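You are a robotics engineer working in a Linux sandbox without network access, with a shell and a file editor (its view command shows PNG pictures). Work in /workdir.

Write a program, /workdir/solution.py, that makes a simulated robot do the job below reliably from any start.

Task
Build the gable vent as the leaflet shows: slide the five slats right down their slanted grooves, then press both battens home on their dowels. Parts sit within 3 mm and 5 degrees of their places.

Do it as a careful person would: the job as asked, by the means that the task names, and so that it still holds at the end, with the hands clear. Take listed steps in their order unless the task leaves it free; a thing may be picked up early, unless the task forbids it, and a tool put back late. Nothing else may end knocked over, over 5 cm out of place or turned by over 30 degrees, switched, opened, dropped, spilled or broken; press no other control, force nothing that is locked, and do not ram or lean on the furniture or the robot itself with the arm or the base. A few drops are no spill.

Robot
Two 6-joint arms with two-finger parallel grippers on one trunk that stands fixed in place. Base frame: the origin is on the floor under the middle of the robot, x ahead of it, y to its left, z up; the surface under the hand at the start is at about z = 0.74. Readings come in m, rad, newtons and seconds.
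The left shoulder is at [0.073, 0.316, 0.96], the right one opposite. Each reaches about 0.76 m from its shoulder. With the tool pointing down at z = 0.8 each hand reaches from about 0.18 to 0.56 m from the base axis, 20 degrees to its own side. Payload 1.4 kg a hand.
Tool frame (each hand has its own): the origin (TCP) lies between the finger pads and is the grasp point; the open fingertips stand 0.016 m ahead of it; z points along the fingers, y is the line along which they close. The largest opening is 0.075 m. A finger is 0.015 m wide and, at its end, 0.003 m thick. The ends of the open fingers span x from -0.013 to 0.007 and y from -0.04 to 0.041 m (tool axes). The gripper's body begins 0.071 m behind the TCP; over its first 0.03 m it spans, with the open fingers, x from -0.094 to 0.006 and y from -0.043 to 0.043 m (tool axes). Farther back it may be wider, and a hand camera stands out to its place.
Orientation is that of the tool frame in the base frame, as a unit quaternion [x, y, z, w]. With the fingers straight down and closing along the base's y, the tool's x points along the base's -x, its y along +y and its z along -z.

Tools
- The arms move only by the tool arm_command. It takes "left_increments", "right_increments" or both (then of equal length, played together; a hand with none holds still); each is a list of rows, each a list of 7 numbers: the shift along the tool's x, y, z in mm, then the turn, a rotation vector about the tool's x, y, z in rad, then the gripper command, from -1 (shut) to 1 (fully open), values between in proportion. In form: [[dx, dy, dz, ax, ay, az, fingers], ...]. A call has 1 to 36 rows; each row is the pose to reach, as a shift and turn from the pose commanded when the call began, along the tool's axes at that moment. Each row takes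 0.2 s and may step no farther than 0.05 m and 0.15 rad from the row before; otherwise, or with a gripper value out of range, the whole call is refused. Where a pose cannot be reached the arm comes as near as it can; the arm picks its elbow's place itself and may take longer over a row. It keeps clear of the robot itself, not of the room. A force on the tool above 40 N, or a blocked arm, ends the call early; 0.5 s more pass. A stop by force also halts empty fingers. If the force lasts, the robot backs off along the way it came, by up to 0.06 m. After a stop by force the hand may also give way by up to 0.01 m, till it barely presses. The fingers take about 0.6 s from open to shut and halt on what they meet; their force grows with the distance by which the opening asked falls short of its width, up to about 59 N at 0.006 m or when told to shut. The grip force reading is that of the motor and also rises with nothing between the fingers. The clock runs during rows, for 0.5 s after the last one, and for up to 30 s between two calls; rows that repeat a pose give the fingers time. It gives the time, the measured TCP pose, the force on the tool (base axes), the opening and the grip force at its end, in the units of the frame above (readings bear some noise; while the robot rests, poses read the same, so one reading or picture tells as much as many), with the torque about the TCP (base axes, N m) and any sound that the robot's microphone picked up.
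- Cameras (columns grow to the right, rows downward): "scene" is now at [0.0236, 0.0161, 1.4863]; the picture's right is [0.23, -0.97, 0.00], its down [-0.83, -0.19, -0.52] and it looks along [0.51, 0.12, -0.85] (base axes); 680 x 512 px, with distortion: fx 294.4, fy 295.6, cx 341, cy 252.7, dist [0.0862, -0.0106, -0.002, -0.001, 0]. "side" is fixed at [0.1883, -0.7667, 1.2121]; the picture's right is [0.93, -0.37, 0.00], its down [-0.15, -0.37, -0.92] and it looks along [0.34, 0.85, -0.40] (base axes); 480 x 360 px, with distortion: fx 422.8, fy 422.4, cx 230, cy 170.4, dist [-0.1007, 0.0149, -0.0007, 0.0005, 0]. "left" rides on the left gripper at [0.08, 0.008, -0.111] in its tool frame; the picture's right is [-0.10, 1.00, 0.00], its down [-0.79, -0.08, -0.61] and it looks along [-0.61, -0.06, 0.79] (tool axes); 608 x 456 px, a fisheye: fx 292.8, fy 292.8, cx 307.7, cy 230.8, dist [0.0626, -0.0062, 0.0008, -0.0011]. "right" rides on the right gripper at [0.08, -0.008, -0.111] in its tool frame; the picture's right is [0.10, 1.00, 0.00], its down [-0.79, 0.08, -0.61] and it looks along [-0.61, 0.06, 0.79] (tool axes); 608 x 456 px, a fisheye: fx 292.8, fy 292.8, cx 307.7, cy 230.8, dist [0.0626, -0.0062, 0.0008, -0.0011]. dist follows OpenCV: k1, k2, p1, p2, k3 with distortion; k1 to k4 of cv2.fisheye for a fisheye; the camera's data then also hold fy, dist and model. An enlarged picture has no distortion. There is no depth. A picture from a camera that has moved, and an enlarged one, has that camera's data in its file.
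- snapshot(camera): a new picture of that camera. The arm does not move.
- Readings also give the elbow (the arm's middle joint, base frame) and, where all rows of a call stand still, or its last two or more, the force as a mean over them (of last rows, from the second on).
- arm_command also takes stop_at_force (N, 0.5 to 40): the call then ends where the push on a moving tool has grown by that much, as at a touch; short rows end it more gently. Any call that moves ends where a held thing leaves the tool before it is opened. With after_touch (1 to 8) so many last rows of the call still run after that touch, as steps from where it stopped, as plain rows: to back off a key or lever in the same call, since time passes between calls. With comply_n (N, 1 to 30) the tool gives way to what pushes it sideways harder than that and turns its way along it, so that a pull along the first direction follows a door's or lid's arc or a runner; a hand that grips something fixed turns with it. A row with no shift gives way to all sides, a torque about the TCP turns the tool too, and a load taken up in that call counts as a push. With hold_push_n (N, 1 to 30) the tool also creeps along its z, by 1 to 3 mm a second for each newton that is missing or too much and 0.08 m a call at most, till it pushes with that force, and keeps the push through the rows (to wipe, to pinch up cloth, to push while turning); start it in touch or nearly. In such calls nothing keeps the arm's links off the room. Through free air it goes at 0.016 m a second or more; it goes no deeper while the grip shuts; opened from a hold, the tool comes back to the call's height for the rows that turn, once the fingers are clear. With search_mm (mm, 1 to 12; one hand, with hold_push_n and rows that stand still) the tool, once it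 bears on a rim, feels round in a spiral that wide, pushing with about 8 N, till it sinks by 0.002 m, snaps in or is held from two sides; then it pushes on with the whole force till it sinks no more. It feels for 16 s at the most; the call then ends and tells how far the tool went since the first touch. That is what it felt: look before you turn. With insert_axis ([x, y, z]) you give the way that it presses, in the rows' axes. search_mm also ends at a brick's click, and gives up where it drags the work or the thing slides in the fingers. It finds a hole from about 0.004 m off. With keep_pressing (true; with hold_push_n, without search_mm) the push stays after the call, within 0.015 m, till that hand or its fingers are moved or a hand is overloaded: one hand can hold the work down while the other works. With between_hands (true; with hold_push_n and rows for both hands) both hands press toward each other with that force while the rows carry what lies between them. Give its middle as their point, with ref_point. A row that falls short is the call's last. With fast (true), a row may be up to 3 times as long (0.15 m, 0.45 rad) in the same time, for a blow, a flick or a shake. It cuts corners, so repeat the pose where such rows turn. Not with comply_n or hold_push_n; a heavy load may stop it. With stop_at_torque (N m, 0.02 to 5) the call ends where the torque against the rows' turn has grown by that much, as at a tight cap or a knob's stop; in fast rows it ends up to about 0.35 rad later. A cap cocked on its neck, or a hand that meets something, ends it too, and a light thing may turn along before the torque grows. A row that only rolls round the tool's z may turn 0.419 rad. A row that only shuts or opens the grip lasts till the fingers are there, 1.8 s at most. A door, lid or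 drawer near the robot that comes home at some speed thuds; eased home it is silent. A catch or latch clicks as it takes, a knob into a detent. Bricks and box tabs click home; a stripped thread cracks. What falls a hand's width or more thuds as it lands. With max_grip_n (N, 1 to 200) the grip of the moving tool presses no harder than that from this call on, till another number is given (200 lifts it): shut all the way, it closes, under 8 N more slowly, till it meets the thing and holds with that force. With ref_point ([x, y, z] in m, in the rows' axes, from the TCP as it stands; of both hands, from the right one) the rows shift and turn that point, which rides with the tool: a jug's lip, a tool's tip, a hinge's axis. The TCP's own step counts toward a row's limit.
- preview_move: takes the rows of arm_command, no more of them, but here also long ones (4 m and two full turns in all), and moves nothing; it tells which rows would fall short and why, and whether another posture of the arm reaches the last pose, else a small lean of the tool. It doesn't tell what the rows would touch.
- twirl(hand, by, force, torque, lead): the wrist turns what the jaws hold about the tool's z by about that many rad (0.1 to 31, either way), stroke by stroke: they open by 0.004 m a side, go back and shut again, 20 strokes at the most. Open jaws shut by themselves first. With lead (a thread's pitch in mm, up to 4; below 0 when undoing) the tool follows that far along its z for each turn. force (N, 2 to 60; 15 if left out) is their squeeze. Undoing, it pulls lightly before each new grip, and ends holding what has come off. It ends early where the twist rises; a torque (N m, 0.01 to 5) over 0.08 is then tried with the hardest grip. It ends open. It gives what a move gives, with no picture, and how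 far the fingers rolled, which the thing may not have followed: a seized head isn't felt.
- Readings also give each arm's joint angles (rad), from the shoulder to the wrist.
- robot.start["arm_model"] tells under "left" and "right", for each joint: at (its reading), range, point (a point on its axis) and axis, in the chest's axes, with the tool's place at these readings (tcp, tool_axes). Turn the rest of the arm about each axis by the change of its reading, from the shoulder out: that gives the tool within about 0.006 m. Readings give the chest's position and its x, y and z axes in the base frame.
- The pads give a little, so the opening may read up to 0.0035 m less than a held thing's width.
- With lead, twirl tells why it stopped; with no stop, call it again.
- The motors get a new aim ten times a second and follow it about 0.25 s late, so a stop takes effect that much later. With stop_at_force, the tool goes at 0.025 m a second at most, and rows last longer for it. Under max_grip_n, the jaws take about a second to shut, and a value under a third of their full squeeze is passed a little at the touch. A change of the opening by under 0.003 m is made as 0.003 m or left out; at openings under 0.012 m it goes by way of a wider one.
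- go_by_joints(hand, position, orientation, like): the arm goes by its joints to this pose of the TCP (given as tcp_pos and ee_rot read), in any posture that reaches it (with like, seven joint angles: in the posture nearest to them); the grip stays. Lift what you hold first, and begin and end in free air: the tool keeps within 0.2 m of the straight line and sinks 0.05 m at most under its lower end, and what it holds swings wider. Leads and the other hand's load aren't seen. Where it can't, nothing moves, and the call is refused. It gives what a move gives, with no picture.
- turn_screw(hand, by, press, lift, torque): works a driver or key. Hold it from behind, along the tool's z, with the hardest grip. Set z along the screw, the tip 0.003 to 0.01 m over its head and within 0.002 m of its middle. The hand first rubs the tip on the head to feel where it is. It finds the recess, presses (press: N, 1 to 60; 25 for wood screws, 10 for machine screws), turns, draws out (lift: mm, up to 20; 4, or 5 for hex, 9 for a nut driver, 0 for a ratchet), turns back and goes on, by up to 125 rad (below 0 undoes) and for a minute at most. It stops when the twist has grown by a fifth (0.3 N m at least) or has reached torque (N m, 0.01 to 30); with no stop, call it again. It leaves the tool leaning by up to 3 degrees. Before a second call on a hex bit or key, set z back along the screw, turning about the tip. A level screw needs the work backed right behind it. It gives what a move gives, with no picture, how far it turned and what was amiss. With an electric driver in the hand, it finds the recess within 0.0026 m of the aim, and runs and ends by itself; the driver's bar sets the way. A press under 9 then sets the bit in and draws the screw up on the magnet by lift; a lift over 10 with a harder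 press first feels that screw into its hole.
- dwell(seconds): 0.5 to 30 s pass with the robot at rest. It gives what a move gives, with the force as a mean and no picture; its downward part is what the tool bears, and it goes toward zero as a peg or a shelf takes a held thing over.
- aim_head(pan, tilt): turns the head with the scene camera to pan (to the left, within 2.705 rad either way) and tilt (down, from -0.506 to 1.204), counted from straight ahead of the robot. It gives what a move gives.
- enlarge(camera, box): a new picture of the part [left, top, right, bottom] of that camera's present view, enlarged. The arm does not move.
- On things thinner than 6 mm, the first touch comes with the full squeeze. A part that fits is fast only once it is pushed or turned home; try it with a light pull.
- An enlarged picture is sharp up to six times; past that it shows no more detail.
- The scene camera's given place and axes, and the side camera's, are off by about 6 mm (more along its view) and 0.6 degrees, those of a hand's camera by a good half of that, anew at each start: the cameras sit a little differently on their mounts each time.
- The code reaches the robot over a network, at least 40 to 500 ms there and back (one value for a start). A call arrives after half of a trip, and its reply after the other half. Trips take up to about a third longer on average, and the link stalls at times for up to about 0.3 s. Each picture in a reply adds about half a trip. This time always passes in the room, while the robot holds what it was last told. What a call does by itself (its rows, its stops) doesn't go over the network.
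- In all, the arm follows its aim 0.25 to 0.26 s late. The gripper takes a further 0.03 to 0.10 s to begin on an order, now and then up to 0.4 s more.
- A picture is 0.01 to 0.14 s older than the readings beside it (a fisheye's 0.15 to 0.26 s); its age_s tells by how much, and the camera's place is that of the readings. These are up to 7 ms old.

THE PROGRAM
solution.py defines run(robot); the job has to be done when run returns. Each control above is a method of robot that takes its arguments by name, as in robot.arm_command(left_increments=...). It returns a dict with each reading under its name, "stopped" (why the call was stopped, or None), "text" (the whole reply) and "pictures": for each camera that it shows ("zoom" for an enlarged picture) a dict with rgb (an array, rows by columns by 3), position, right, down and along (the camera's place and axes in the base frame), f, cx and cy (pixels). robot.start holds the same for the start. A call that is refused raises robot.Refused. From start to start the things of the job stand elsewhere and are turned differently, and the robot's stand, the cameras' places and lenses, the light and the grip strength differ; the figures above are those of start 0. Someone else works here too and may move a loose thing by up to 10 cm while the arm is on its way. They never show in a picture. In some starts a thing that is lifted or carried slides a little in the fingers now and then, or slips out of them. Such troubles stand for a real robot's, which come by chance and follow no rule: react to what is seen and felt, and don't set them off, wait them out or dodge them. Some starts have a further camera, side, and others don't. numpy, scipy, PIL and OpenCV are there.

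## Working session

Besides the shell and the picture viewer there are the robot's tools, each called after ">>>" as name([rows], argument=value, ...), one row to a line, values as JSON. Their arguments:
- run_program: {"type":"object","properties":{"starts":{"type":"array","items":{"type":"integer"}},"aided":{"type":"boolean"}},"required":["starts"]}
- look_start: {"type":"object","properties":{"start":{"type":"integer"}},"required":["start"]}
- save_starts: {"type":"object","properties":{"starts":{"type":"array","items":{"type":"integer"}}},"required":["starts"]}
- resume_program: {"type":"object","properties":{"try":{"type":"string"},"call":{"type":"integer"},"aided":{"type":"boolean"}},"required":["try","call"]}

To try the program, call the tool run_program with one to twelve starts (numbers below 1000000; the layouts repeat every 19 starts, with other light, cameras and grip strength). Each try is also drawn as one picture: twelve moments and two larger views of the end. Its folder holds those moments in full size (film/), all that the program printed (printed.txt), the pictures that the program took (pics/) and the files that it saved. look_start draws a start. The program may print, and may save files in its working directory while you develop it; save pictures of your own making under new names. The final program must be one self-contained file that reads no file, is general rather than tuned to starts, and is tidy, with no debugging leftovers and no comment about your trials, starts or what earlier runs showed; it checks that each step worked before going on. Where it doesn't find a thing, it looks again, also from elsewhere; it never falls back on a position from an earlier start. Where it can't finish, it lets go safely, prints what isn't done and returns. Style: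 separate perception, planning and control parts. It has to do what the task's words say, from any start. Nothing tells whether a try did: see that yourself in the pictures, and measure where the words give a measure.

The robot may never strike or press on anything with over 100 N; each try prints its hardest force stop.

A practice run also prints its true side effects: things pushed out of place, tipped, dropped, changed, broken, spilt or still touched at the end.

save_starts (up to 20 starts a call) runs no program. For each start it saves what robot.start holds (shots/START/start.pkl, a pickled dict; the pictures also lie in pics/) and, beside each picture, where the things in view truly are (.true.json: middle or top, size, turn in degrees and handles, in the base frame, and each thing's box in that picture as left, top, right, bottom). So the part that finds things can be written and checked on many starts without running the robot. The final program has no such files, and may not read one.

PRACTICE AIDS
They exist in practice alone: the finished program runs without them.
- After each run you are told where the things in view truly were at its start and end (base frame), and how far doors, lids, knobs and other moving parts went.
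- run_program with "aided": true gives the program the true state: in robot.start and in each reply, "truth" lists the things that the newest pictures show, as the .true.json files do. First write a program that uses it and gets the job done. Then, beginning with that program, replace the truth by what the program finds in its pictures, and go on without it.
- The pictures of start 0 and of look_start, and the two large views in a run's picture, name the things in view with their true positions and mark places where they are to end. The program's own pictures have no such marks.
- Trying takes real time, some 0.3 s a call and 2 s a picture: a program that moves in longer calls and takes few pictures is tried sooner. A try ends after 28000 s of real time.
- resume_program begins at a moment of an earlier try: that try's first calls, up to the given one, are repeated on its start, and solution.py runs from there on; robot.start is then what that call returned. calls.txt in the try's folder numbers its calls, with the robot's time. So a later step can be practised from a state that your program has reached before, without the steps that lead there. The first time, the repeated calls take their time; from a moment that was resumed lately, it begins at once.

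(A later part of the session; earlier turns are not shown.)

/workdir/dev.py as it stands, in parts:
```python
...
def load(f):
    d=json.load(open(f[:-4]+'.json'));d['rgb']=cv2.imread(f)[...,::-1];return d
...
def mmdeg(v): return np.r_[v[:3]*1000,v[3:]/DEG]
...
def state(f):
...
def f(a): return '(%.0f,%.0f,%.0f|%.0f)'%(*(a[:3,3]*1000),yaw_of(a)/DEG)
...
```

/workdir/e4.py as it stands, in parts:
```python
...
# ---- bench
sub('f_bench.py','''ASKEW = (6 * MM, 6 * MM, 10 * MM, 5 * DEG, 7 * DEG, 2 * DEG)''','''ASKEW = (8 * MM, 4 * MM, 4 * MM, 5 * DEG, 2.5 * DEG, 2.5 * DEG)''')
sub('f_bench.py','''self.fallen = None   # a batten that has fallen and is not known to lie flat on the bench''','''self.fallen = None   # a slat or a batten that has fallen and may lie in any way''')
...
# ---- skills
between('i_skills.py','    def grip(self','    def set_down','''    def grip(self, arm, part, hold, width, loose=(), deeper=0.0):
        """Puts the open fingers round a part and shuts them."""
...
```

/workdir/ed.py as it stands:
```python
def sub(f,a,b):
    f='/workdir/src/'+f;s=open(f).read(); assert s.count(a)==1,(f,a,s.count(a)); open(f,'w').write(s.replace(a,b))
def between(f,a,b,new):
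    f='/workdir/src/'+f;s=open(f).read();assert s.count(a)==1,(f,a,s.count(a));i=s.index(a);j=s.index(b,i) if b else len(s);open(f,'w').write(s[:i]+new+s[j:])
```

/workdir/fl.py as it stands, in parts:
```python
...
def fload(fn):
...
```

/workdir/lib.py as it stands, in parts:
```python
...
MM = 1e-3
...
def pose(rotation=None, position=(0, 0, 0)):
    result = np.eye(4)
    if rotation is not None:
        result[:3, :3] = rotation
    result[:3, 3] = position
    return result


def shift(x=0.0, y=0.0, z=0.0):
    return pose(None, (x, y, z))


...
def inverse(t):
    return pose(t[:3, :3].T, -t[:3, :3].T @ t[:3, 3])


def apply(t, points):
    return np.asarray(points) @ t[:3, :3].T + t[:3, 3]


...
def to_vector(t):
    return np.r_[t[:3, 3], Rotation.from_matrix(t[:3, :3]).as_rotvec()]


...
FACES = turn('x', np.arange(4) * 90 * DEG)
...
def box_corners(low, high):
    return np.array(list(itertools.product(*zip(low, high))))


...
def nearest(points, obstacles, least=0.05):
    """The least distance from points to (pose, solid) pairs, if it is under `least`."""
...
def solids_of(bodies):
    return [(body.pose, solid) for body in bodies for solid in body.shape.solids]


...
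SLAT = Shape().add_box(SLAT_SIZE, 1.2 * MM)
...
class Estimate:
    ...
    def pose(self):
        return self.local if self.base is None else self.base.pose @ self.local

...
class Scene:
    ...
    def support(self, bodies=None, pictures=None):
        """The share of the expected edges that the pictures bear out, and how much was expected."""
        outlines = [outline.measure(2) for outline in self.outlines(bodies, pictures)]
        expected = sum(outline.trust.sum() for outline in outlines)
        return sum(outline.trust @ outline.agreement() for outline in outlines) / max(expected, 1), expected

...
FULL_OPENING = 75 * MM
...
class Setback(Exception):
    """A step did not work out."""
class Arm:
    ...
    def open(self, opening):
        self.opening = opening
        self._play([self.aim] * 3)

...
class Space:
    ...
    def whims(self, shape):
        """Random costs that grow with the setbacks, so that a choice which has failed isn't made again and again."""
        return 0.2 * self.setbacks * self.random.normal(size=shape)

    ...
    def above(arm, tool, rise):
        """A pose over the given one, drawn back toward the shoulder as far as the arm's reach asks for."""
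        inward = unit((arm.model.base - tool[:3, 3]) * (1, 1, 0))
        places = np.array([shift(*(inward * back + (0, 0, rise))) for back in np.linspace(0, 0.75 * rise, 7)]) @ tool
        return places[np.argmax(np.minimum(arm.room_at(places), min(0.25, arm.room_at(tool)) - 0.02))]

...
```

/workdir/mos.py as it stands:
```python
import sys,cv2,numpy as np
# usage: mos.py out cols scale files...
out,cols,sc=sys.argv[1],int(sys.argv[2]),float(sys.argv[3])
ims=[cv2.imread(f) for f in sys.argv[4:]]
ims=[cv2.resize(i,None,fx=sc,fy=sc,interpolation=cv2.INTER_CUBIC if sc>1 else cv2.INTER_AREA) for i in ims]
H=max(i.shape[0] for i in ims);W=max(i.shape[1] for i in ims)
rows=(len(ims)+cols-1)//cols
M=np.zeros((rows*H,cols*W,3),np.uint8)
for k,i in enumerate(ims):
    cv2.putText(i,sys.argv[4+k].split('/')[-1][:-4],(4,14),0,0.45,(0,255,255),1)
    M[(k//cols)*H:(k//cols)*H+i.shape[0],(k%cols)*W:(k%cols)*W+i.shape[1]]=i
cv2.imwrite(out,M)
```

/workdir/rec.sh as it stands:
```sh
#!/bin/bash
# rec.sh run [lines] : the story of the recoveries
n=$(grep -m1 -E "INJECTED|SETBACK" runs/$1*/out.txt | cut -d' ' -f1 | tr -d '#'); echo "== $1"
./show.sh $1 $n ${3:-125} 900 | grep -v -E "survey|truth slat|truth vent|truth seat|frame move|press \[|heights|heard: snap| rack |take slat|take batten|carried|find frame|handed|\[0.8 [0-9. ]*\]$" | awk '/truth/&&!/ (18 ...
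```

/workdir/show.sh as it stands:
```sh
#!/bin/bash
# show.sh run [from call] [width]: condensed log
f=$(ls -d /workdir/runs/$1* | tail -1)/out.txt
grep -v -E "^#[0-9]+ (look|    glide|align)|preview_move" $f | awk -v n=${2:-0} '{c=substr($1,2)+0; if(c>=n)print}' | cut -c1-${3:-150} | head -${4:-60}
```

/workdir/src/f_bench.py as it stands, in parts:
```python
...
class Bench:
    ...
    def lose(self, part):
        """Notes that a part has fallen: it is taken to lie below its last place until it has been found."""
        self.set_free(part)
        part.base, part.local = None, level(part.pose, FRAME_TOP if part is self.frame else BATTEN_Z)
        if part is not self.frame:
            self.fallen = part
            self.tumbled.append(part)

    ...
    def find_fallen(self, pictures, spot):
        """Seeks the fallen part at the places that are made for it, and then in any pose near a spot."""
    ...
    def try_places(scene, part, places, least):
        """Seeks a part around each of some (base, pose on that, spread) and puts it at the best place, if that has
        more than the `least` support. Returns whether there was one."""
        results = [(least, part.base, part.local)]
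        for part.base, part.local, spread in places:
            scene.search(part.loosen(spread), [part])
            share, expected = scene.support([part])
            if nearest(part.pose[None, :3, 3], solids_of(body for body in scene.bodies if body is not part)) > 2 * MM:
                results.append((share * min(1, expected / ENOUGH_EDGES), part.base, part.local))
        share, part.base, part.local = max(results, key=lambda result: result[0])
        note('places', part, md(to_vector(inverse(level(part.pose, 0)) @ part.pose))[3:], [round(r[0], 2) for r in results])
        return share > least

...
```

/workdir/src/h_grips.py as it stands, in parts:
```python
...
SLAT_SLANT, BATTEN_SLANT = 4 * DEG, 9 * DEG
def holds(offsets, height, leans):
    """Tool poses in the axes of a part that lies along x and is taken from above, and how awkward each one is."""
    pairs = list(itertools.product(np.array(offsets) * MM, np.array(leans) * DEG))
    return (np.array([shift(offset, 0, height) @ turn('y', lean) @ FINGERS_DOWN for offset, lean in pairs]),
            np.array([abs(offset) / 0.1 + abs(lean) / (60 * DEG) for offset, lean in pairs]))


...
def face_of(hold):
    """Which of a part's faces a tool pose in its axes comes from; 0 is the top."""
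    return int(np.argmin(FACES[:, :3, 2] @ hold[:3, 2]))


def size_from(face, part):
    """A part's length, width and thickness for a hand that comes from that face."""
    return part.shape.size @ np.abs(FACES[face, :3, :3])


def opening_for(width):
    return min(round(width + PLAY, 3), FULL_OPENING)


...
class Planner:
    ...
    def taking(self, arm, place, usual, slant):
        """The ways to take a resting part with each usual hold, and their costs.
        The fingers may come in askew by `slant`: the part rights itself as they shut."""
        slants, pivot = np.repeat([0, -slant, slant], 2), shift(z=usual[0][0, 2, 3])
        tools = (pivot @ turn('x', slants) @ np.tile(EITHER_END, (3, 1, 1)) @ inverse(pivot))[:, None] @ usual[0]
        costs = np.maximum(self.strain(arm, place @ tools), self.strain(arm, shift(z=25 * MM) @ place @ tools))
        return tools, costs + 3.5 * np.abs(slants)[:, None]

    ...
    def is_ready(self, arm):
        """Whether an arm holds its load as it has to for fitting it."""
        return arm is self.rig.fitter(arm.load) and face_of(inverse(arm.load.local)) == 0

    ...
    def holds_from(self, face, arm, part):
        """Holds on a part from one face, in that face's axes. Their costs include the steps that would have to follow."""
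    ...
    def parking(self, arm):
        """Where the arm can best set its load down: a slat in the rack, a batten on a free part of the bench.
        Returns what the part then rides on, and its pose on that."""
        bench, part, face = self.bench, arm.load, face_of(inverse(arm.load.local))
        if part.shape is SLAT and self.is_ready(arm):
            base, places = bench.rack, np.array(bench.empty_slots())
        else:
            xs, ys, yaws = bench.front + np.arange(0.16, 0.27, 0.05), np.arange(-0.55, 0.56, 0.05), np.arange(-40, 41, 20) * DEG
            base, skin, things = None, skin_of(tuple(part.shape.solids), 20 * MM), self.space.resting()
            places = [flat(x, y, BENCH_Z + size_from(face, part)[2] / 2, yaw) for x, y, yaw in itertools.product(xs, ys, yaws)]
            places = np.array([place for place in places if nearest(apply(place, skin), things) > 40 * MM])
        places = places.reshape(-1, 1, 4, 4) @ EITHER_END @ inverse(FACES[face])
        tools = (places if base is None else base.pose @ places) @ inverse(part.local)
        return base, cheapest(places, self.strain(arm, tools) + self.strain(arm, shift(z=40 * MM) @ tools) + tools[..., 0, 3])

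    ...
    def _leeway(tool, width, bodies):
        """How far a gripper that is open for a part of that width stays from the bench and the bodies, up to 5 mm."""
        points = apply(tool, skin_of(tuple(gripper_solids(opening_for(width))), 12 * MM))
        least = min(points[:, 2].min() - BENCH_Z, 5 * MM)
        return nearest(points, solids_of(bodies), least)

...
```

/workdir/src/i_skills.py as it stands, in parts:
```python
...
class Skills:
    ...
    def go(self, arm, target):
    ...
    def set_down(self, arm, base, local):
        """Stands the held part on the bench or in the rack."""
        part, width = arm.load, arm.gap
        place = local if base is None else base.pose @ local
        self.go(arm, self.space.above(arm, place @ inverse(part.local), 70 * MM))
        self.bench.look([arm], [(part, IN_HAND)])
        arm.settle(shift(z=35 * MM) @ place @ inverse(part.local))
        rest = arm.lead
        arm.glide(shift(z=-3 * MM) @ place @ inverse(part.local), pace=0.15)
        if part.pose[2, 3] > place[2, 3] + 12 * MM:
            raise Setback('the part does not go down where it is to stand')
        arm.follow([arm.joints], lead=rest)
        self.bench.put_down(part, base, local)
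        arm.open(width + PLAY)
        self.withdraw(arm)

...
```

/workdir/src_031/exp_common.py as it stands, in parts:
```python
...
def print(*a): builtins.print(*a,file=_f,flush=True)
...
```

```bash
cd /workdir && sed -i 's/ | head -${2:-30}/ | grep -v -E "SETBACK injected|heard: thud|find rack" | head -${2:-30}/' rec.sh; for s in 22 25 27; do ./rec.sh 037_start$s 40 64 | grep -v truth | tr '\n' ';' | sed 's/INJECTED //g;s/  */ /g' ; echo; done;  ./rec.sh 037_start28 14 100;  ./rec.sh 037_start31 40 110
```

```text
== 037_start22;#64 DROP slat4@(528,357,875|-112.2);#92 places slat4@(528,353,748|-112.5) [ 0. 0. 0.] [0.8 0.35 0.;#92 places slat4@(528,356,809|67.7) [-0.1 0.1 0. ] [0.65 0.93 ;#92 pick up left [ 0. 0. 31. 0. 170. 0.];#177 DROP slat2@(393,182,918|157.2);#206 places slat2@(384,173,748|157.2) [ 0. 0. 0.] [0.8 0.04 0.;#206 places slat2@(407,248,745|170.7) [-89.2 0. 0. ] [0.65 ;#206 pick up left [ 0. -16.2 0. -90. -0. 0. ];#220 DROP slat2@(406,248,799|170.8);#248 places slat2@(407,248,748|170.8) [ 0. 0. 0.] [0.8 0.12 0.;#248 places slat2@(407,248,744|170.9) [-89.7 -0.1 -0.1] [0.65 ;#248 pick up left [ 40. -16.2 -0. -90. -0. 0. ];#258 meeting left 5.47 (360,100,1000|60.0) [ 39.6 -13. -0. -9;#278 meeting right 3.03 (420,0,940|0.0) [-59.9 -0. -31. 31. ;#404 DROP batten1@(449,-213,789|-2.1);#415 find batten1@(452,-212,748|-1.8) 0.942 [0.94 0.64 0.73 0.62;#470 DROP batten0@(513,-120,917|28.3);#481 find batten0@(518,-131,748|30.7) 0.953 [0.95 0.44 0.48 0.27;#498 frame frame@(491,51,804|-61.4);
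== 037_start25;#60 DROP slat4@(502,325,871|-85.7);#88 places slat4@(500,325,748|-85.2) [ 0. 0. 0.] [0.8 0.35 0.4;#88 places slat4@(502,326,809|94.9) [-0.3 -0.1 -0. ] [0.65 0.93 ;#88 pick up left [ 0. 0. 31. 0. 180. 0.];#167 DROP slat2@(375,72,870|-1.4);#193 places slat2@(377,88,748|-1.1) [ 0. 0. 0.] [0.8 0.03 0.12;#193 places slat2@(387,49,780|25.3) [ 87.8 -12.9 12.5] [0.65 0.;#193 pick up right [ -60. 16.2 -0. -20.5 -116.4 116.4];#207 DROP slat2@(388,50,817|25.3);#233 places slat2@(391,52,748|25.2) [ 0. 0. 0.] [0.8 0.01 0.15;#233 places slat2@(388,50,780|25.7) [ 88.5 -12.9 12.7] [0.65 0.;#233 pick up right [ -60. 16.2 -0. -0. 127.3 -127.3];#249 meeting right 3.69 (420,0,940|120.0) [ -58.7 11.5 -0. ;#395 DROP batten0@(476,-217,833|-2.9);#406 find batten0@(477,-216,748|-2.9) 0.943 [0.94 0.59 0.62 0.62;#463 DROP batten1@(280,-10,860|81.8);#473 find batten1@(281,-9,748|81.8) 0.298 [0.27 0.24 0.28 0.3 0.;#488 places batten1@(281,-9,748|81.8) [ 0. 0. 0.] [0.65 0.55 0;#488 SETBACK a fallen part is not to be found;#495 find batten1@(281,-9,748|81.8) 0.297 [0.27 0.23 0.3 0.29 0.;#509 places batten1@(281,-9,748|81.8);#509 places batten1@(286,-11,817|81.9) [29.7 0. -0. ] [0.65 0.;#509 pick up right [ 0. 0. 13. 0. 156. 0.];
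== 037_start27;#62 DROP slat4@(557,362,823|-71.7);#91 places slat4@(557,362,787|-71.8) [ 0. -0. 0.] [0.8 0.89 0.1;#168 DROP slat2@(440,167,939|-77.8);#196 places slat2@(434,161,748|-77.5) [ 0. 0. 0.] [0.8 0.06 0.;#196 places slat2@(455,159,825|101.7) [-1. 8.9 0.1] [0.65 0.7;#196 pick up left [ 0. 0. 31. -180. 0. 0.];#205 DROP slat2@(456,161,877|102.0);#232 places slat2@(455,165,748|101.8) [ 0. 0. 0.] [0.8 0.05 0.;#232 places slat2@(456,159,825|101.6) [-0.9 9.2 0.1] [0.65 0.8;#232 pick up left [ 0. 0. 31. -179.3 0. 15.7];#293 places slat1@(460,-66,774|-80.2) [44.9 0. -0. ] [0.85 0.7;#350 DROP batten1@(498,-249,779|2.2);#363 find batten1@(502,-249,748|2.5) 0.917 [0.92 0.6 0.57 0.52 0;#379 slid;#391 slid;#391 shifted;#416 DROP batten0@(521,-194,856|9.3);#427 find batten0@(527,-259,748|-7.3) 0.941 [0.94 0.62 0.62 0.53;#479 upside down;#479 pick up right [ 0. -0. -13. 31.3 0. 177.3];#489 meeting right 5.02 (360,-100,1000|0.0) [ -0.5 -0. -7.9 ;#512 meeting left 2.65 (360,0,940|-150.0) [ 60. -11.3 0. 0;
== 037_start28
#61 INJECTED DROP slat4@(542,253,835|-89.9)
#89 places slat4@(595,254,764|90.3)
#89 pick up left [-30.   0.  31.   0. 180.   0.]
#96 shifted
#96 SETBACK something is in the way of the left hand
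#122 places slat4@(607,254,765|88.6)
#122 pick up left [-30.    0.   31.    0.  179.4  14.1]
#128   ! arm_command stopped in row 10 (left hand): the force on the tool passed its limit at 40 N (
#128 SETBACK the left arm was stopped: stopped in row 10 (left hand): the force on the tool passed i
#154 places slat4@(616,252,762|88.6)
#154 pick up left [   0.    0.   31.    0.  170.    0.]
#160 shifted
#160 SETBACK a thing is not where it was
#186 places slat4@(637,248,762|87.9)
== 037_start31
#31   ! arm_command stopped in row 5 (right hand): the held thing left the tool; the commanded pose is now the
#31 SETBACK the right hand has lost its load
#57 frame frame@(417,-111,804|-179.6)
#81 INJECTED DROP slat4@(537,192,817|-113.8)
#109 places slat4@(536,193,787|66.5)
#109 pick up left [ -30.     0.    31.  -179.3    0.    15.7]
#185 INJECTED DROP slat2@(408,102,878|-145.9)
#214 places slat2@(384,133,788|34.8)
#214    truth cedar slat [0.383, 0.13, 0.788] -145 95
#214 pick up right [ -60.    16.2   -0.   -20.5  116.4 -116.4]
#228 INJECTED DROP slat2@(384,131,824|35.0)
#254 places slat2@(384,133,788|34.2)
#254    truth cedar slat [0.383, 0.13, 0.788] -146 96
#254 pick up right [ -60.    16.2   -0.   -18.8  124.5 -106.3]
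#269 meeting right 3.28 (360,100,940|120.0) [ -57.2   13.4   -0.   -21.   116.1 -116.1] [  30.    -0.    31.  
#272   ! arm_command stopped in row 30 (right hand): the held thing left the tool; the commanded pose is now t
#272 SETBACK the right hand has lost its load
#297 places slat2@(361,106,748|119.5)
#297 SETBACK a fallen part is not to be found
#319 places slat2@(361,106,748|119.5)
#319 SETBACK a fallen part is not to be found
#342 places slat2@(361,106,748|119.5)
#342 SETBACK a fallen part is not to be found
#367 places slat2@(361,106,748|119.5)
#367 SETBACK a fallen part is not to be found
#390 places slat2@(410,-158,769|-179.7)
#390    truth cedar slat [0.215, 0.192, 0.005] 138 90
#390 pick up left [   0.     0.    31.  -177.3    0.    31.3]
#410 SETBACK a thing is not where it was
#437 SETBACK a thing is not where it was
#466 SETBACK not all parts are to be found
#494 SETBACK not all parts are to be found
#497 SETBACK the left arm finds no free way
#500 SETBACK the left arm finds no free way
#503 SETBACK the left arm finds no free way
```

```bash
cd /workdir && awk '{c=substr($1,2)+0; if(c>=89&&c<=96||c>=122&&c<=128)print}' runs/037_start28/out.txt | grep -v -E "preview|survey|truth vent|0.787\]" | cut -c1-170; python3 mos.py v/a.png 3 0.6 $(ls runs/037_start28/look*.jpg | awk -F'look' '{n=$2+0; if(n>=76&&n<=128&&(n<97||n>122))print}') | tail -1
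```

```text
#89 look l[-0.7 -1.4  0.2  0.  -0.1  0.1] rack:0.92(87) frame:0.89(22)
#89 places slat4@(545,258,748|-89.7) [ 0.  0.  0.] [0.8 0.19 0.21 0.24]
#89 places slat4@(595,254,764|90.3) [-53.4  -0.3  -0.1] [0.65 0.92 0.91 0.91 0.91 0.92 0.91]
#89    truth cedar slat [0.589, 0.253, 0.764] -89 126
#89    truth slat rack [0.433, 0.251, 0.757] -89 0
#89 pick up left [-30.   0.  31.   0. 180.   0.]
#94 look l[-0.  -0.  -1.4  0.1  0.2  0. ] slat4:0.98(15) rack:0.75(43)
#95     glide l 6 [  0.4 -43.   -6.    7.   -0.3   0.4] [-6.5 -0.4 10. ] room 0.36
#96 shifted
#96 look l[-0.4  1.9 -3.1  0.3  0.  -0.3] rack:0.50(30) slat4:0.95(7)
#96 SETBACK something is in the way of the left hand
#122 look l[ 1.2  0.2  1.1  0.5 -0.3  0.1] rack:0.86(73)
#122 places slat4@(598,253,748|90.5) [ 0.  0.  0.] [0.8 0.22 0.11 0.54]
#122 places slat4@(607,254,765|88.6) [-51.    0.1   0. ] [0.65 0.78 0.78 0.78 0.78 0.78 0.78]
#122    truth cedar slat [0.602, 0.252, 0.765] -91 128
#122    truth slat rack [0.447, 0.253, 0.757] -91 0
#122 pick up left [-30.    0.   31.    0.  179.4  14.1]
#127 look l[-1.1 -1.1 -0.9 -0.1  0.1 -0.1] slat4:0.98(19) rack:0.77(48)
#128   ! arm_command stopped in row 10 (left hand): the force on the tool passed its limit at 40 N (the readings are from after the stop); the commanded pose is now the m
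#128 SETBACK the left arm was stopped: stopped in row 10 (left hand): the force on the tool passed its limit at 40 N (the readings are from after the stop); the commanded
```

View /workdir/v/a.png

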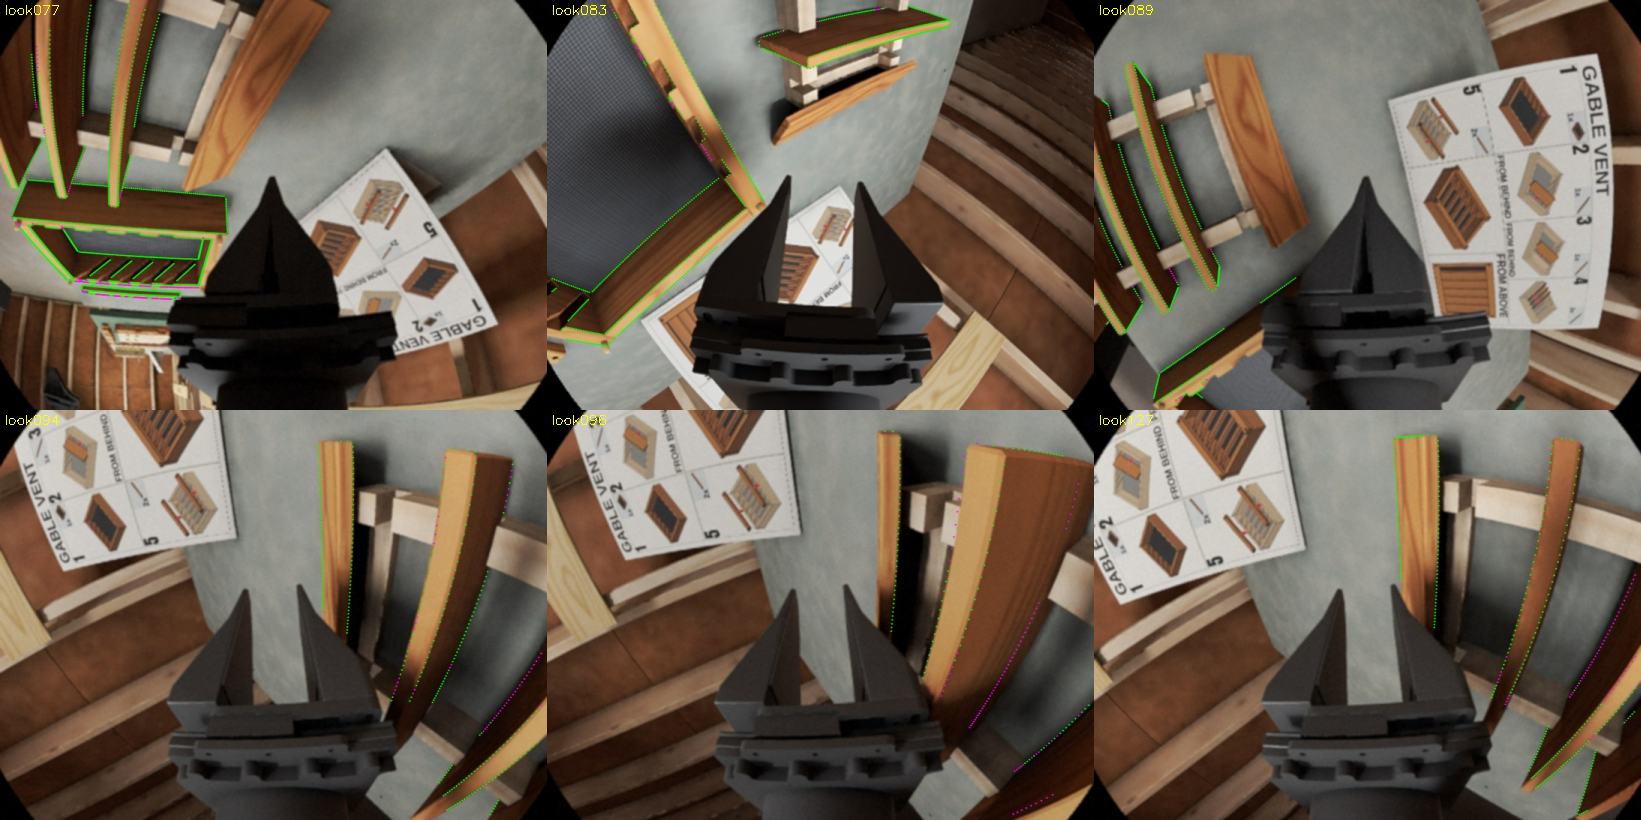

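```bash
cd /workdir && grep -h "places.*\[0.65" runs/03[5-7]*/out.txt | sed 's/.*\[0.65//;s/\]//' | awk '{m=0;for(i=1;i<=NF;i++)if($i>m)m=$i;printf "%.2f ",m}' | tr ' ' '\n' | sort | tr '\n' ' '; echo; grep "#390" runs/037_start31/out.txt | cut -c1-150 | grep -v truth
python3 - <<'E'
from ed import *
between('h_grips.py',"        tools, costs = holds((0, -40, 40, -80, 80) if is_fitter","    def meeting",'''        tools, costs = holds((0, -40, 40, -80, 80) if is_fitter else (-60, 60, -85, 85), thickness / 2 - 4 * MM, (0, -20, 20))
        if thickness < 20 * MM:
            tools, costs = np.vstack([tools, shift(z=25 * MM - thickness) @ tools]), np.r_[costs, costs + 1]
        return tools, costs + 2 + 2 * is_fitter + 3 * (opening_for(width) == FULL_OPENING)

    def picking_up(self, part):
        """The arm and the hold by which a fallen part is best picked up."""
        others, options = [body for body in self.bench.bodies() if body is not part], []
        for arm, face in itertools.product(self.rig.arms, np.flatnonzero((part.pose @ FACES)[:, 2, 2] > 0.3)):
            usual, width = self.holds_from(face, arm, part), size_from(face, part)[1]
            tools, costs = self.taking(arm, part.pose @ FACES[face], usual, SLAT_SLANT if width > 40 * MM else BATTEN_SLANT)
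            costs = costs + usual[1] + self.space.whims(costs.shape)
            for tool, cost in zip(FACES[face] @ tools[np.isfinite(costs)], costs[np.isfinite(costs)]):
                gap = min(self._leeway(part.pose @ tool @ shift(z=-back), width, others) - back / 15 for back in (0, 0.03, 0.06))
                if gap > -3 * MM:
                    options.append((cost + 1000 * max(1 * MM - gap, 0), arm, tool))
        if not options:
            raise Setback('the fallen part lies where no hand gets at it')
        return min(options, key=lambda option: option[0])[1:]

''')
E
cat > t38.py <<'E'
from dev import *
import sys
for fn in sys.argv[1:]:
    d=pickle.load(open(fn,'rb'));run=os.path.dirname(fn);n=int(fn[-7:-4])
    st=[s for s in sorted(glob.glob(run+'/state*.pkl')) if int(s[-7:-4])<n][-1]
    J=state(st);B=J.bench
    from fl import fload
    pics,bodies,shape,spot,T=fload(fn)
    for a in J.rig.arms:
        if a.load is not None: B.lose(a.load)
    B.lose(B.fallen)
    for (name,p) in d['bodies']:
        if name=='frame': B.frame.local=p
        if name=='rack': B.rack.local=p
    ok=B.find_fallen(pics,spot);r='-'
    if ok and B.fallen is not None:
        t0=time.time()
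        try: a,h=J.planner.picking_up(B.fallen);r='%s face %d %s %.1fs'%(a.side,face_of(h),np.round(mmdeg(to_vector(h))),time.time()-t0)
        except Setback as e: r=str(e)
    print(fn[5:-4],ok,B.fallen and f(B.fallen.pose),r,flush=True)
E
python3 t38.py runs/037_start28/fallen089.pkl runs/037_start31/fallen214.pkl runs/037_start22/fallen206.pkl runs/037_start25/fallen{193,509}.pkl runs/036_start21/fallen{090,164,251}.pkl runs/036_start19/fallen{073,323}.pkl runs/036_start23/fallen{093,214}.pkl  runs/035_start24/fallen{241,280}.pkl
```

```text
0.25 0.27 0.28 0.32 0.33 0.33 0.33 0.34 0.36 0.42 0.47 0.48 0.54 0.55 0.56 0.73 0.74 0.78 0.78 0.79 0.80 0.80 0.81 0.81 0.83 0.83 0.83 0.84 0.84 0.84 0.85 0.86 0.86 0.87 0.87 0.87 0.87 0.88 0.89 0.89 0.89 0.90 0.90 0.90 0.91 0.92 0.93 0.93 0.93 0.94 0.95 
#390 look r[-1.1  0.  -0.6  0.2  0.4 -0. ] rack:0.89(27) frame:0.89(144)
#390 places slat2@(361,106,748|119.5) [ 0.  0.  0.] [0.8 0.15 0.09 0.17 0.06 0.02]
#390 places slat2@(410,-158,769|-179.7) [34.1  0.2 -0.1] [0.65 0.83]
#390 pick up left [   0.     0.    31.  -177.3    0.    31.3]
037_start28/fallen089 True (595,254,764|90) the fallen part lies where no hand gets at it
037_start31/fallen214 True (384,133,788|35) right face 3 [ -60.    1.   -0.  -20.  120. -112.] 0.3s
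037_start22/fallen206 True (407,248,745|-9) left face 1 [  0. -16.   0.   0. 127. 127.] 0.1s
037_start25/fallen193 True (387,49,780|25) right face 3 [ -60.    1.   -0.  -21. -116.  116.] 0.3s
037_start25/fallen509 True (286,-11,817|82) right face 0 [  0.   0.  13.   0. 156.   0.] 0.1s
036_start21/fallen090 True (505,138,744|-5) left face 1 [-40. -16.   0.   0. 127. 127.] 0.1s
036_start21/fallen164 True (541,-60,781|11) right face 3 [ -60.    1.   -0.   -0.  127. -127.] 0.1s
036_start21/fallen251 True (388,304,805|62) left face 0 [  0.   0.  31.   0. 179.  14.] 0.1s
036_start19/fallen073 True (574,109,809|104) left face 3 [ 40.   1.   0.  89. -16. -16.] 0.1s
036_start19/fallen323 True (447,92,781|98) right face 1 [ 60.  -1.   0.  20. 120. 112.] 0.2s
036_start23/fallen093 True (508,214,792|92) right face 0 [-85.   0.  31.   2. 160.  13.] 0.1s
036_start23/fallen214 True (417,-54,809|111) right face 3 [-60.   1.  -0.  90.  -0.   0.] 0.3s
035_start24/fallen241 True (528,-84,787|9) right face 0 [  0.   0.  13.   0. 156.   0.] 0.1s
035_start24/fallen280 True (451,4,786|12) right face 0 [-60.   0.  13.  -1. 168. -13.] 0.1s
```

```bash
cd /workdir && python3 - <<'E'
from ed import *
sub('f_bench.py',"""        results = [(least, part.base, part.local)]
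""","""        results, core = [(least, part.base, part.local)], box_corners(-0.3 * part.shape.size, 0.3 * part.shape.size)
        fellows = solids_of(body for body in scene.bodies if body.shape is part.shape and body is not part)
""")
sub('f_bench.py',"if nearest(part.pose[None, :3, 3], solids_of(body for body in scene.bodies if body is not part)) > 2 * MM:","if nearest(apply(part.pose, core), fellows) > -1.5 * MM:")
sub('f_bench.py','''more than the `least` support. Returns whether there was one."""''','''more than the `least` support and isn't taken by a like part. Returns whether there was one."""''')
sub('i_skills.py',"self.go(arm, self.space.above(arm, place @ inverse(part.local), 70 * MM))","self.go(arm, self.space.above(arm, place @ inverse(part.local), 100 * MM))")
sub('h_grips.py',"if part.shape is SLAT and self.is_ready(arm):","if part.shape is SLAT and self.is_ready(arm) and bench.rack in bench.found:")
E
./build.sh; rm -rf src_038; cp -r src src_038
```

```text
(no output)
```

>>> run_program(starts=[72,73,74,75,76,77,78,79,80,81,82,83], aided=true)

```text
start 72: the program ran to its end; ended at 639 s after 357 calls; force stops 0; side effects: none; picture: runs/038_start72/film.png
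truly, at the start (base frame, m): vent frame middle [0.557, -0.111, 0.779], turned 77.0 degrees; cedar slat middle [0.397, 0.252, 0.787], turned -104.0 degrees; cedar slat middle [0.45, 0.238, 0.787], turned -104.0 degrees; cedar slat middle [0.503, 0.224, 0.787], turned -104.0 degrees; cedar slat middle [0.557, 0.211, 0.787], turned -104.0 degrees; cedar slat middle [0.61, 0.197, 0.787], turned -104.0 degrees; cedar batten middle [0.553, -0.333, 0.748], turned -89.0 degrees; cedar batten middle [0.578, -0.54, 0.748], turned -41.0 degrees; slat rack middle [0.503, 0.224, 0.757], turned -104.0 degrees
truly, at the end (base frame, m): vent frame middle [0.442, -0.125, 0.779], turned -180.0 degrees; cedar slat middle [0.441, -0.042, 0.774], turned 0.0 degrees; cedar slat middle [0.442, -0.088, 0.774], turned 0.0 degrees; cedar slat middle [0.442, -0.134, 0.774], turned 0.0 degrees; cedar slat middle [0.443, -0.18, 0.774], turned 0.0 degrees; cedar slat middle [0.443, -0.226, 0.774], turned -180.0 degrees; cedar batten middle [0.322, -0.127, 0.812], turned 0.0 degrees; cedar batten middle [0.562, -0.125, 0.812], turned 0.0 degrees; slat rack middle [0.506, 0.226, 0.757], turned -104.0 degrees

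start 73: the program ran to its end; ended at 584 s after 329 calls; force stops 0; side effects: none; picture: runs/038_start73/film.png
truly, at the start (base frame, m): vent frame middle [0.497, 0.042, 0.779], turned 14.0 degrees; cedar slat middle [0.402, 0.376, 0.787], turned -85.0 degrees; cedar slat middle [0.457, 0.381, 0.787], turned -85.0 degrees; cedar slat middle [0.512, 0.387, 0.787], turned -85.0 degrees; cedar slat middle [0.567, 0.392, 0.787], turned -85.0 degrees; cedar slat middle [0.621, 0.397, 0.787], turned -85.0 degrees; cedar batten middle [0.514, -0.185, 0.748], turned -89.0 degrees; cedar batten middle [0.509, -0.325, 0.748], turned 92.0 degrees; slat rack middle [0.512, 0.387, 0.757], turned -85.0 degrees
truly, at the end (base frame, m): vent frame middle [0.489, 0.034, 0.779], turned -70.0 degrees; cedar slat middle [0.41, 0.006, 0.774], turned -70.0 degrees; cedar slat middle [0.453, 0.021, 0.774], turned -70.0 degrees; cedar slat middle [0.496, 0.037, 0.774], turned -70.0 degrees; cedar slat middle [0.54, 0.052, 0.774], turned -70.0 degrees; cedar slat middle [0.583, 0.069, 0.774], turned 110.0 degrees; cedar batten middle [0.448, 0.147, 0.812], turned -70.0 degrees; cedar batten middle [0.529, -0.079, 0.812], turned 110.0 degrees; slat rack middle [0.511, 0.386, 0.757], turned -86.0 degrees

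start 74: the program ran to its end; ended at 636 s after 322 calls; force stops 0; side effects: none; picture: runs/038_start74/film.png
truly, at the start (base frame, m): vent frame middle [0.472, 0.026, 0.779], turned -175.0 degrees; cedar slat middle [0.42, 0.329, 0.787], turned -86.0 degrees; cedar slat middle [0.475, 0.333, 0.787], turned -86.0 degrees; cedar slat middle [0.53, 0.336, 0.787], turned -86.0 degrees; cedar slat middle [0.584, 0.34, 0.787], turned -86.0 degrees; cedar slat middle [0.639, 0.344, 0.787], turned -86.0 degrees; cedar batten middle [0.504, -0.206, 0.748], turned -81.0 degrees; cedar batten middle [0.536, -0.324, 0.748], turned -89.0 degrees; slat rack middle [0.53, 0.336, 0.757], turned -86.0 degrees
truly, at the end (base frame, m): vent frame middle [0.425, -0.078, 0.779], turned 179.0 degrees; cedar slat middle [0.426, 0.006, 0.774], turned -1.0 degrees; cedar slat middle [0.425, -0.04, 0.774], turned -1.0 degrees; cedar slat middle [0.425, -0.086, 0.774], turned -1.0 degrees; cedar slat middle [0.423, -0.132, 0.774], turned -1.0 degrees; cedar slat middle [0.422, -0.178, 0.774], turned 179.0 degrees; cedar batten middle [0.305, -0.075, 0.812], turned -1.0 degrees; cedar batten middle [0.545, -0.081, 0.812], turned -1.0 degrees; slat rack middle [0.534, 0.339, 0.757], turned -86.0 degrees

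start 75: the program ran to its end; ended at 575 s after 286 calls; force stops 0; side effects: none; picture: runs/038_start75/film.png
truly, at the start (base frame, m): vent frame middle [0.475, 0.058, 0.779], turned -84.0 degrees; cedar slat middle [0.358, 0.35, 0.787], turned -72.0 degrees; cedar slat middle [0.411, 0.367, 0.787], turned -72.0 degrees; cedar slat middle [0.463, 0.384, 0.787], turned -72.0 degrees; cedar slat middle [0.515, 0.401, 0.787], turned -72.0 degrees; cedar slat middle [0.568, 0.418, 0.787], turned -72.0 degrees; cedar batten middle [0.511, -0.192, 0.748], turned -92.0 degrees; cedar batten middle [0.565, -0.331, 0.748], turned 88.0 degrees; slat rack middle [0.463, 0.384, 0.757], turned -72.0 degrees
truly, at the end (base frame, m): vent frame middle [0.51, 0.02, 0.779], turned -71.0 degrees; cedar slat middle [0.43, -0.008, 0.774], turned -71.0 degrees; cedar slat middle [0.474, 0.007, 0.774], turned -71.0 degrees; cedar slat middle [0.517, 0.023, 0.774], turned -71.0 degrees; cedar slat middle [0.561, 0.037, 0.774], turned -71.0 degrees; cedar slat middle [0.604, 0.053, 0.774], turned 109.0 degrees; cedar batten middle [0.549, -0.094, 0.812], turned -71.0 degrees; cedar batten middle [0.47, 0.133, 0.812], turned 109.0 degrees; slat rack middle [0.464, 0.385, 0.757], turned -72.0 degrees

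start 76: the program ran to its end; ended at 765 s after 368 calls; force stops 0; side effects: none; picture: runs/038_start76/film.png
truly, at the start (base frame, m): vent frame middle [0.522, 0.093, 0.779], turned -77.0 degrees; cedar slat middle [0.367, 0.411, 0.787], turned -75.0 degrees; cedar slat middle [0.42, 0.426, 0.787], turned -75.0 degrees; cedar slat middle [0.473, 0.44, 0.787], turned -75.0 degrees; cedar slat middle [0.526, 0.455, 0.787], turned -75.0 degrees; cedar slat middle [0.579, 0.47, 0.787], turned -75.0 degrees; cedar batten middle [0.575, -0.129, 0.748], turned -80.0 degrees; cedar batten middle [0.543, -0.273, 0.748], turned 78.0 degrees; slat rack middle [0.473, 0.44, 0.757], turned -75.0 degrees
truly, at the end (base frame, m): vent frame middle [0.456, -0.036, 0.779], turned -79.0 degrees; cedar slat middle [0.374, -0.053, 0.774], turned -79.0 degrees; cedar slat middle [0.419, -0.043, 0.774], turned -79.0 degrees; cedar slat middle [0.464, -0.034, 0.774], turned -79.0 degrees; cedar slat middle [0.509, -0.025, 0.774], turned -79.0 degrees; cedar slat middle [0.554, -0.016, 0.774], turned -79.0 degrees; cedar batten middle [0.479, -0.154, 0.812], turned -79.0 degrees; cedar batten middle [0.432, 0.081, 0.812], turned 101.0 degrees; slat rack middle [0.476, 0.443, 0.757], turned -74.0 degrees

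start 77: the program ran to its end; ended at 547 s after 322 calls; force stops 0; side effects: none; picture: runs/038_start77/film.png
truly, at the start (base frame, m): vent frame middle [0.495, -0.068, 0.779], turned -82.0 degrees; cedar slat middle [0.443, 0.23, 0.787], turned -68.0 degrees; cedar slat middle [0.494, 0.251, 0.787], turned -68.0 degrees; cedar slat middle [0.545, 0.272, 0.787], turned -68.0 degrees; cedar slat middle [0.596, 0.293, 0.787], turned -68.0 degrees; cedar slat middle [0.647, 0.314, 0.787], turned -68.0 degrees; cedar batten middle [0.503, -0.286, 0.748], turned 81.0 degrees; cedar batten middle [0.498, -0.423, 0.748], turned -79.0 degrees; slat rack middle [0.545, 0.272, 0.757], turned -68.0 degrees
truly, at the end (base frame, m): vent frame middle [0.495, -0.068, 0.779], turned -82.0 degrees; cedar slat middle [0.412, -0.08, 0.774], turned -82.0 degrees; cedar slat middle [0.458, -0.073, 0.774], turned -82.0 degrees; cedar slat middle [0.503, -0.066, 0.774], turned -82.0 degrees; cedar slat middle [0.549, -0.06, 0.774], turned -82.0 degrees; cedar slat middle [0.594, -0.054, 0.774], turned -82.0 degrees; cedar batten middle [0.477, 0.051, 0.812], turned 98.0 degrees; cedar batten middle [0.512, -0.187, 0.812], turned -82.0 degrees; slat rack middle [0.551, 0.271, 0.757], turned -69.0 degrees

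start 78: the program ran to its end; ended at 1452 s after 697 calls; force stops 0; side effects: none; picture: runs/038_start78/film.png
truly, at the start (base frame, m): vent frame middle [0.506, -0.095, 0.779], turned -89.0 degrees; cedar slat middle [0.418, 0.329, 0.787], turned -118.0 degrees; cedar slat middle [0.467, 0.304, 0.787], turned -118.0 degrees; cedar slat middle [0.515, 0.278, 0.787], turned -118.0 degrees; cedar slat middle [0.564, 0.253, 0.787], turned -118.0 degrees; cedar slat middle [0.613, 0.228, 0.787], turned -118.0 degrees; cedar batten middle [0.504, -0.265, 0.748], turned -92.0 degrees; cedar batten middle [0.538, -0.353, 0.748], turned 82.0 degrees; slat rack middle [0.515, 0.278, 0.757], turned -118.0 degrees
truly, at the end (base frame, m): vent frame middle [0.441, -0.054, 0.779], turned -91.0 degrees; cedar slat middle [0.357, -0.051, 0.774], turned 89.0 degrees; cedar slat middle [0.403, -0.052, 0.774], turned 89.0 degrees; cedar slat middle [0.449, -0.055, 0.774], turned 89.0 degrees; cedar slat middle [0.495, -0.056, 0.774], turned 89.0 degrees; cedar slat middle [0.541, -0.057, 0.774], turned 89.0 degrees; cedar batten middle [0.438, -0.174, 0.812], turned -91.0 degrees; cedar batten middle [0.443, 0.066, 0.812], turned 89.0 degrees; slat rack middle [0.517, 0.279, 0.757], turned -117.0 degrees

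start 79: the program ran to its end; ended at 571 s after 333 calls; force stops 0; side effects: none; picture: runs/038_start79/film.png
truly, at the start (base frame, m): vent frame middle [0.499, 0.03, 0.779], turned -11.0 degrees; cedar slat middle [0.397, 0.428, 0.787], turned -112.0 degrees; cedar slat middle [0.448, 0.407, 0.787], turned -112.0 degrees; cedar slat middle [0.499, 0.386, 0.787], turned -112.0 degrees; cedar slat middle [0.55, 0.365, 0.787], turned -112.0 degrees; cedar slat middle [0.601, 0.345, 0.787], turned -112.0 degrees; cedar batten middle [0.45, -0.203, 0.748], turned -92.0 degrees; cedar batten middle [0.495, -0.277, 0.748], turned -92.0 degrees; slat rack middle [0.499, 0.386, 0.757], turned -112.0 degrees
truly, at the end (base frame, m): vent frame middle [0.486, 0.034, 0.779], turned -59.0 degrees; cedar slat middle [0.414, -0.01, 0.774], turned 121.0 degrees; cedar slat middle [0.453, 0.015, 0.774], turned 121.0 degrees; cedar slat middle [0.493, 0.039, 0.774], turned 121.0 degrees; cedar slat middle [0.532, 0.062, 0.774], turned 121.0 degrees; cedar slat middle [0.572, 0.085, 0.774], turned 121.0 degrees; cedar batten middle [0.547, -0.07, 0.812], turned -59.0 degrees; cedar batten middle [0.425, 0.137, 0.812], turned -59.0 degrees; slat rack middle [0.502, 0.387, 0.757], turned -112.0 degrees

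start 80: the program ran to its end; ended at 624 s after 363 calls; force stops 0; side effects: none; picture: runs/038_start80/film.png
truly, at the start (base frame, m): vent frame middle [0.538, -0.012, 0.779], turned -88.0 degrees; cedar slat middle [0.378, 0.267, 0.787], turned -87.0 degrees; cedar slat middle [0.433, 0.27, 0.787], turned -87.0 degrees; cedar slat middle [0.488, 0.272, 0.787], turned -87.0 degrees; cedar slat middle [0.543, 0.275, 0.787], turned -87.0 degrees; cedar slat middle [0.598, 0.278, 0.787], turned -87.0 degrees; cedar batten middle [0.507, -0.222, 0.748], turned -86.0 degrees; cedar batten middle [0.522, -0.387, 0.748], turned 88.0 degrees; slat rack middle [0.488, 0.272, 0.757], turned -87.0 degrees
truly, at the end (base frame, m): vent frame middle [0.514, -0.029, 0.779], turned -80.0 degrees; cedar slat middle [0.432, -0.044, 0.774], turned -80.0 degrees; cedar slat middle [0.477, -0.036, 0.774], turned -80.0 degrees; cedar slat middle [0.523, -0.028, 0.774], turned -80.0 degrees; cedar slat middle [0.568, -0.02, 0.774], turned -80.0 degrees; cedar slat middle [0.613, -0.011, 0.774], turned -80.0 degrees; cedar batten middle [0.535, -0.148, 0.812], turned -80.0 degrees; cedar batten middle [0.493, 0.089, 0.812], turned 100.0 degrees; slat rack middle [0.489, 0.272, 0.757], turned -88.0 degrees

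start 81: the program ran to its end; ended at 530 s after 296 calls; force stops 0; side effects: none; picture: runs/038_start81/film.png
truly, at the start (base frame, m): vent frame middle [0.485, 0.008, 0.779], turned -97.0 degrees; cedar slat middle [0.385, 0.301, 0.787], turned -81.0 degrees; cedar slat middle [0.44, 0.309, 0.787], turned -81.0 degrees; cedar slat middle [0.494, 0.318, 0.787], turned -81.0 degrees; cedar slat middle [0.548, 0.327, 0.787], turned -81.0 degrees; cedar slat middle [0.603, 0.336, 0.787], turned -81.0 degrees; cedar batten middle [0.563, -0.25, 0.748], turned -80.0 degrees; cedar batten middle [0.579, -0.357, 0.748], turned -90.0 degrees; slat rack middle [0.494, 0.318, 0.757], turned -81.0 degrees
truly, at the end (base frame, m): vent frame middle [0.493, -0.073, 0.779], turned -80.0 degrees; cedar slat middle [0.411, -0.089, 0.774], turned -80.0 degrees; cedar slat middle [0.456, -0.08, 0.774], turned -80.0 degrees; cedar slat middle [0.501, -0.071, 0.774], turned -80.0 degrees; cedar slat middle [0.547, -0.064, 0.774], turned -80.0 degrees; cedar slat middle [0.592, -0.055, 0.774], turned -80.0 degrees; cedar batten middle [0.471, 0.045, 0.812], turned -80.0 degrees; cedar batten middle [0.514, -0.191, 0.812], turned -80.0 degrees; slat rack middle [0.443, 0.31, 0.757], turned -81.0 degrees

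start 82: the program ran to its end; ended at 591 s after 334 calls; force stops 0; side effects: none; picture: runs/038_start82/film.png
truly, at the start (base frame, m): vent frame middle [0.425, 0.009, 0.779], turned 80.0 degrees; cedar slat middle [0.432, 0.323, 0.787], turned -85.0 degrees; cedar slat middle [0.486, 0.327, 0.787], turned -85.0 degrees; cedar slat middle [0.541, 0.332, 0.787], turned -85.0 degrees; cedar slat middle [0.596, 0.336, 0.787], turned -85.0 degrees; cedar slat middle [0.651, 0.341, 0.787], turned -85.0 degrees; cedar batten middle [0.471, -0.215, 0.748], turned -93.0 degrees; cedar batten middle [0.509, -0.283, 0.748], turned 94.0 degrees; slat rack middle [0.541, 0.332, 0.757], turned -85.0 degrees
truly, at the end (base frame, m): vent frame middle [0.361, -0.008, 0.779], turned 180.0 degrees; cedar slat middle [0.361, 0.076, 0.774], turned 0.0 degrees; cedar slat middle [0.361, 0.03, 0.774], turned 0.0 degrees; cedar slat middle [0.36, -0.016, 0.774], turned 0.0 degrees; cedar slat middle [0.36, -0.062, 0.774], turned 0.0 degrees; cedar slat middle [0.36, -0.108, 0.774], turned 0.0 degrees; cedar batten middle [0.241, -0.008, 0.812], turned 0.0 degrees; cedar batten middle [0.481, -0.009, 0.813], turned 180.0 degrees; slat rack middle [0.54, 0.33, 0.757], turned -86.0 degrees

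start 83: the program ran to its end; ended at 645 s after 327 calls; force stops 0; side effects: none; picture: runs/038_start83/film.png
truly, at the start (base frame, m): vent frame middle [0.522, 0.113, 0.779], turned -96.0 degrees; cedar slat middle [0.422, 0.407, 0.787], turned -69.0 degrees; cedar slat middle [0.474, 0.427, 0.787], turned -69.0 degrees; cedar slat middle [0.525, 0.447, 0.787], turned -69.0 degrees; cedar slat middle [0.576, 0.467, 0.787], turned -69.0 degrees; cedar slat middle [0.628, 0.487, 0.787], turned -69.0 degrees; cedar batten middle [0.528, -0.12, 0.748], turned -94.0 degrees; cedar batten middle [0.502, -0.29, 0.748], turned 116.0 degrees; slat rack middle [0.525, 0.447, 0.757], turned -69.0 degrees
truly, at the end (base frame, m): vent frame middle [0.434, -0.041, 0.779], turned -89.0 degrees; cedar slat middle [0.351, -0.042, 0.774], turned -89.0 degrees; cedar slat middle [0.397, -0.04, 0.774], turned -89.0 degrees; cedar slat middle [0.443, -0.039, 0.774], turned -89.0 degrees; cedar slat middle [0.489, -0.039, 0.774], turned -89.0 degrees; cedar slat middle [0.535, -0.038, 0.774], turned 91.0 degrees; cedar batten middle [0.436, -0.161, 0.812], turned -89.0 degrees; cedar batten middle [0.432, 0.079, 0.812], turned 91.0 degrees; slat rack middle [0.525, 0.444, 0.757], turned -70.0 degrees
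```

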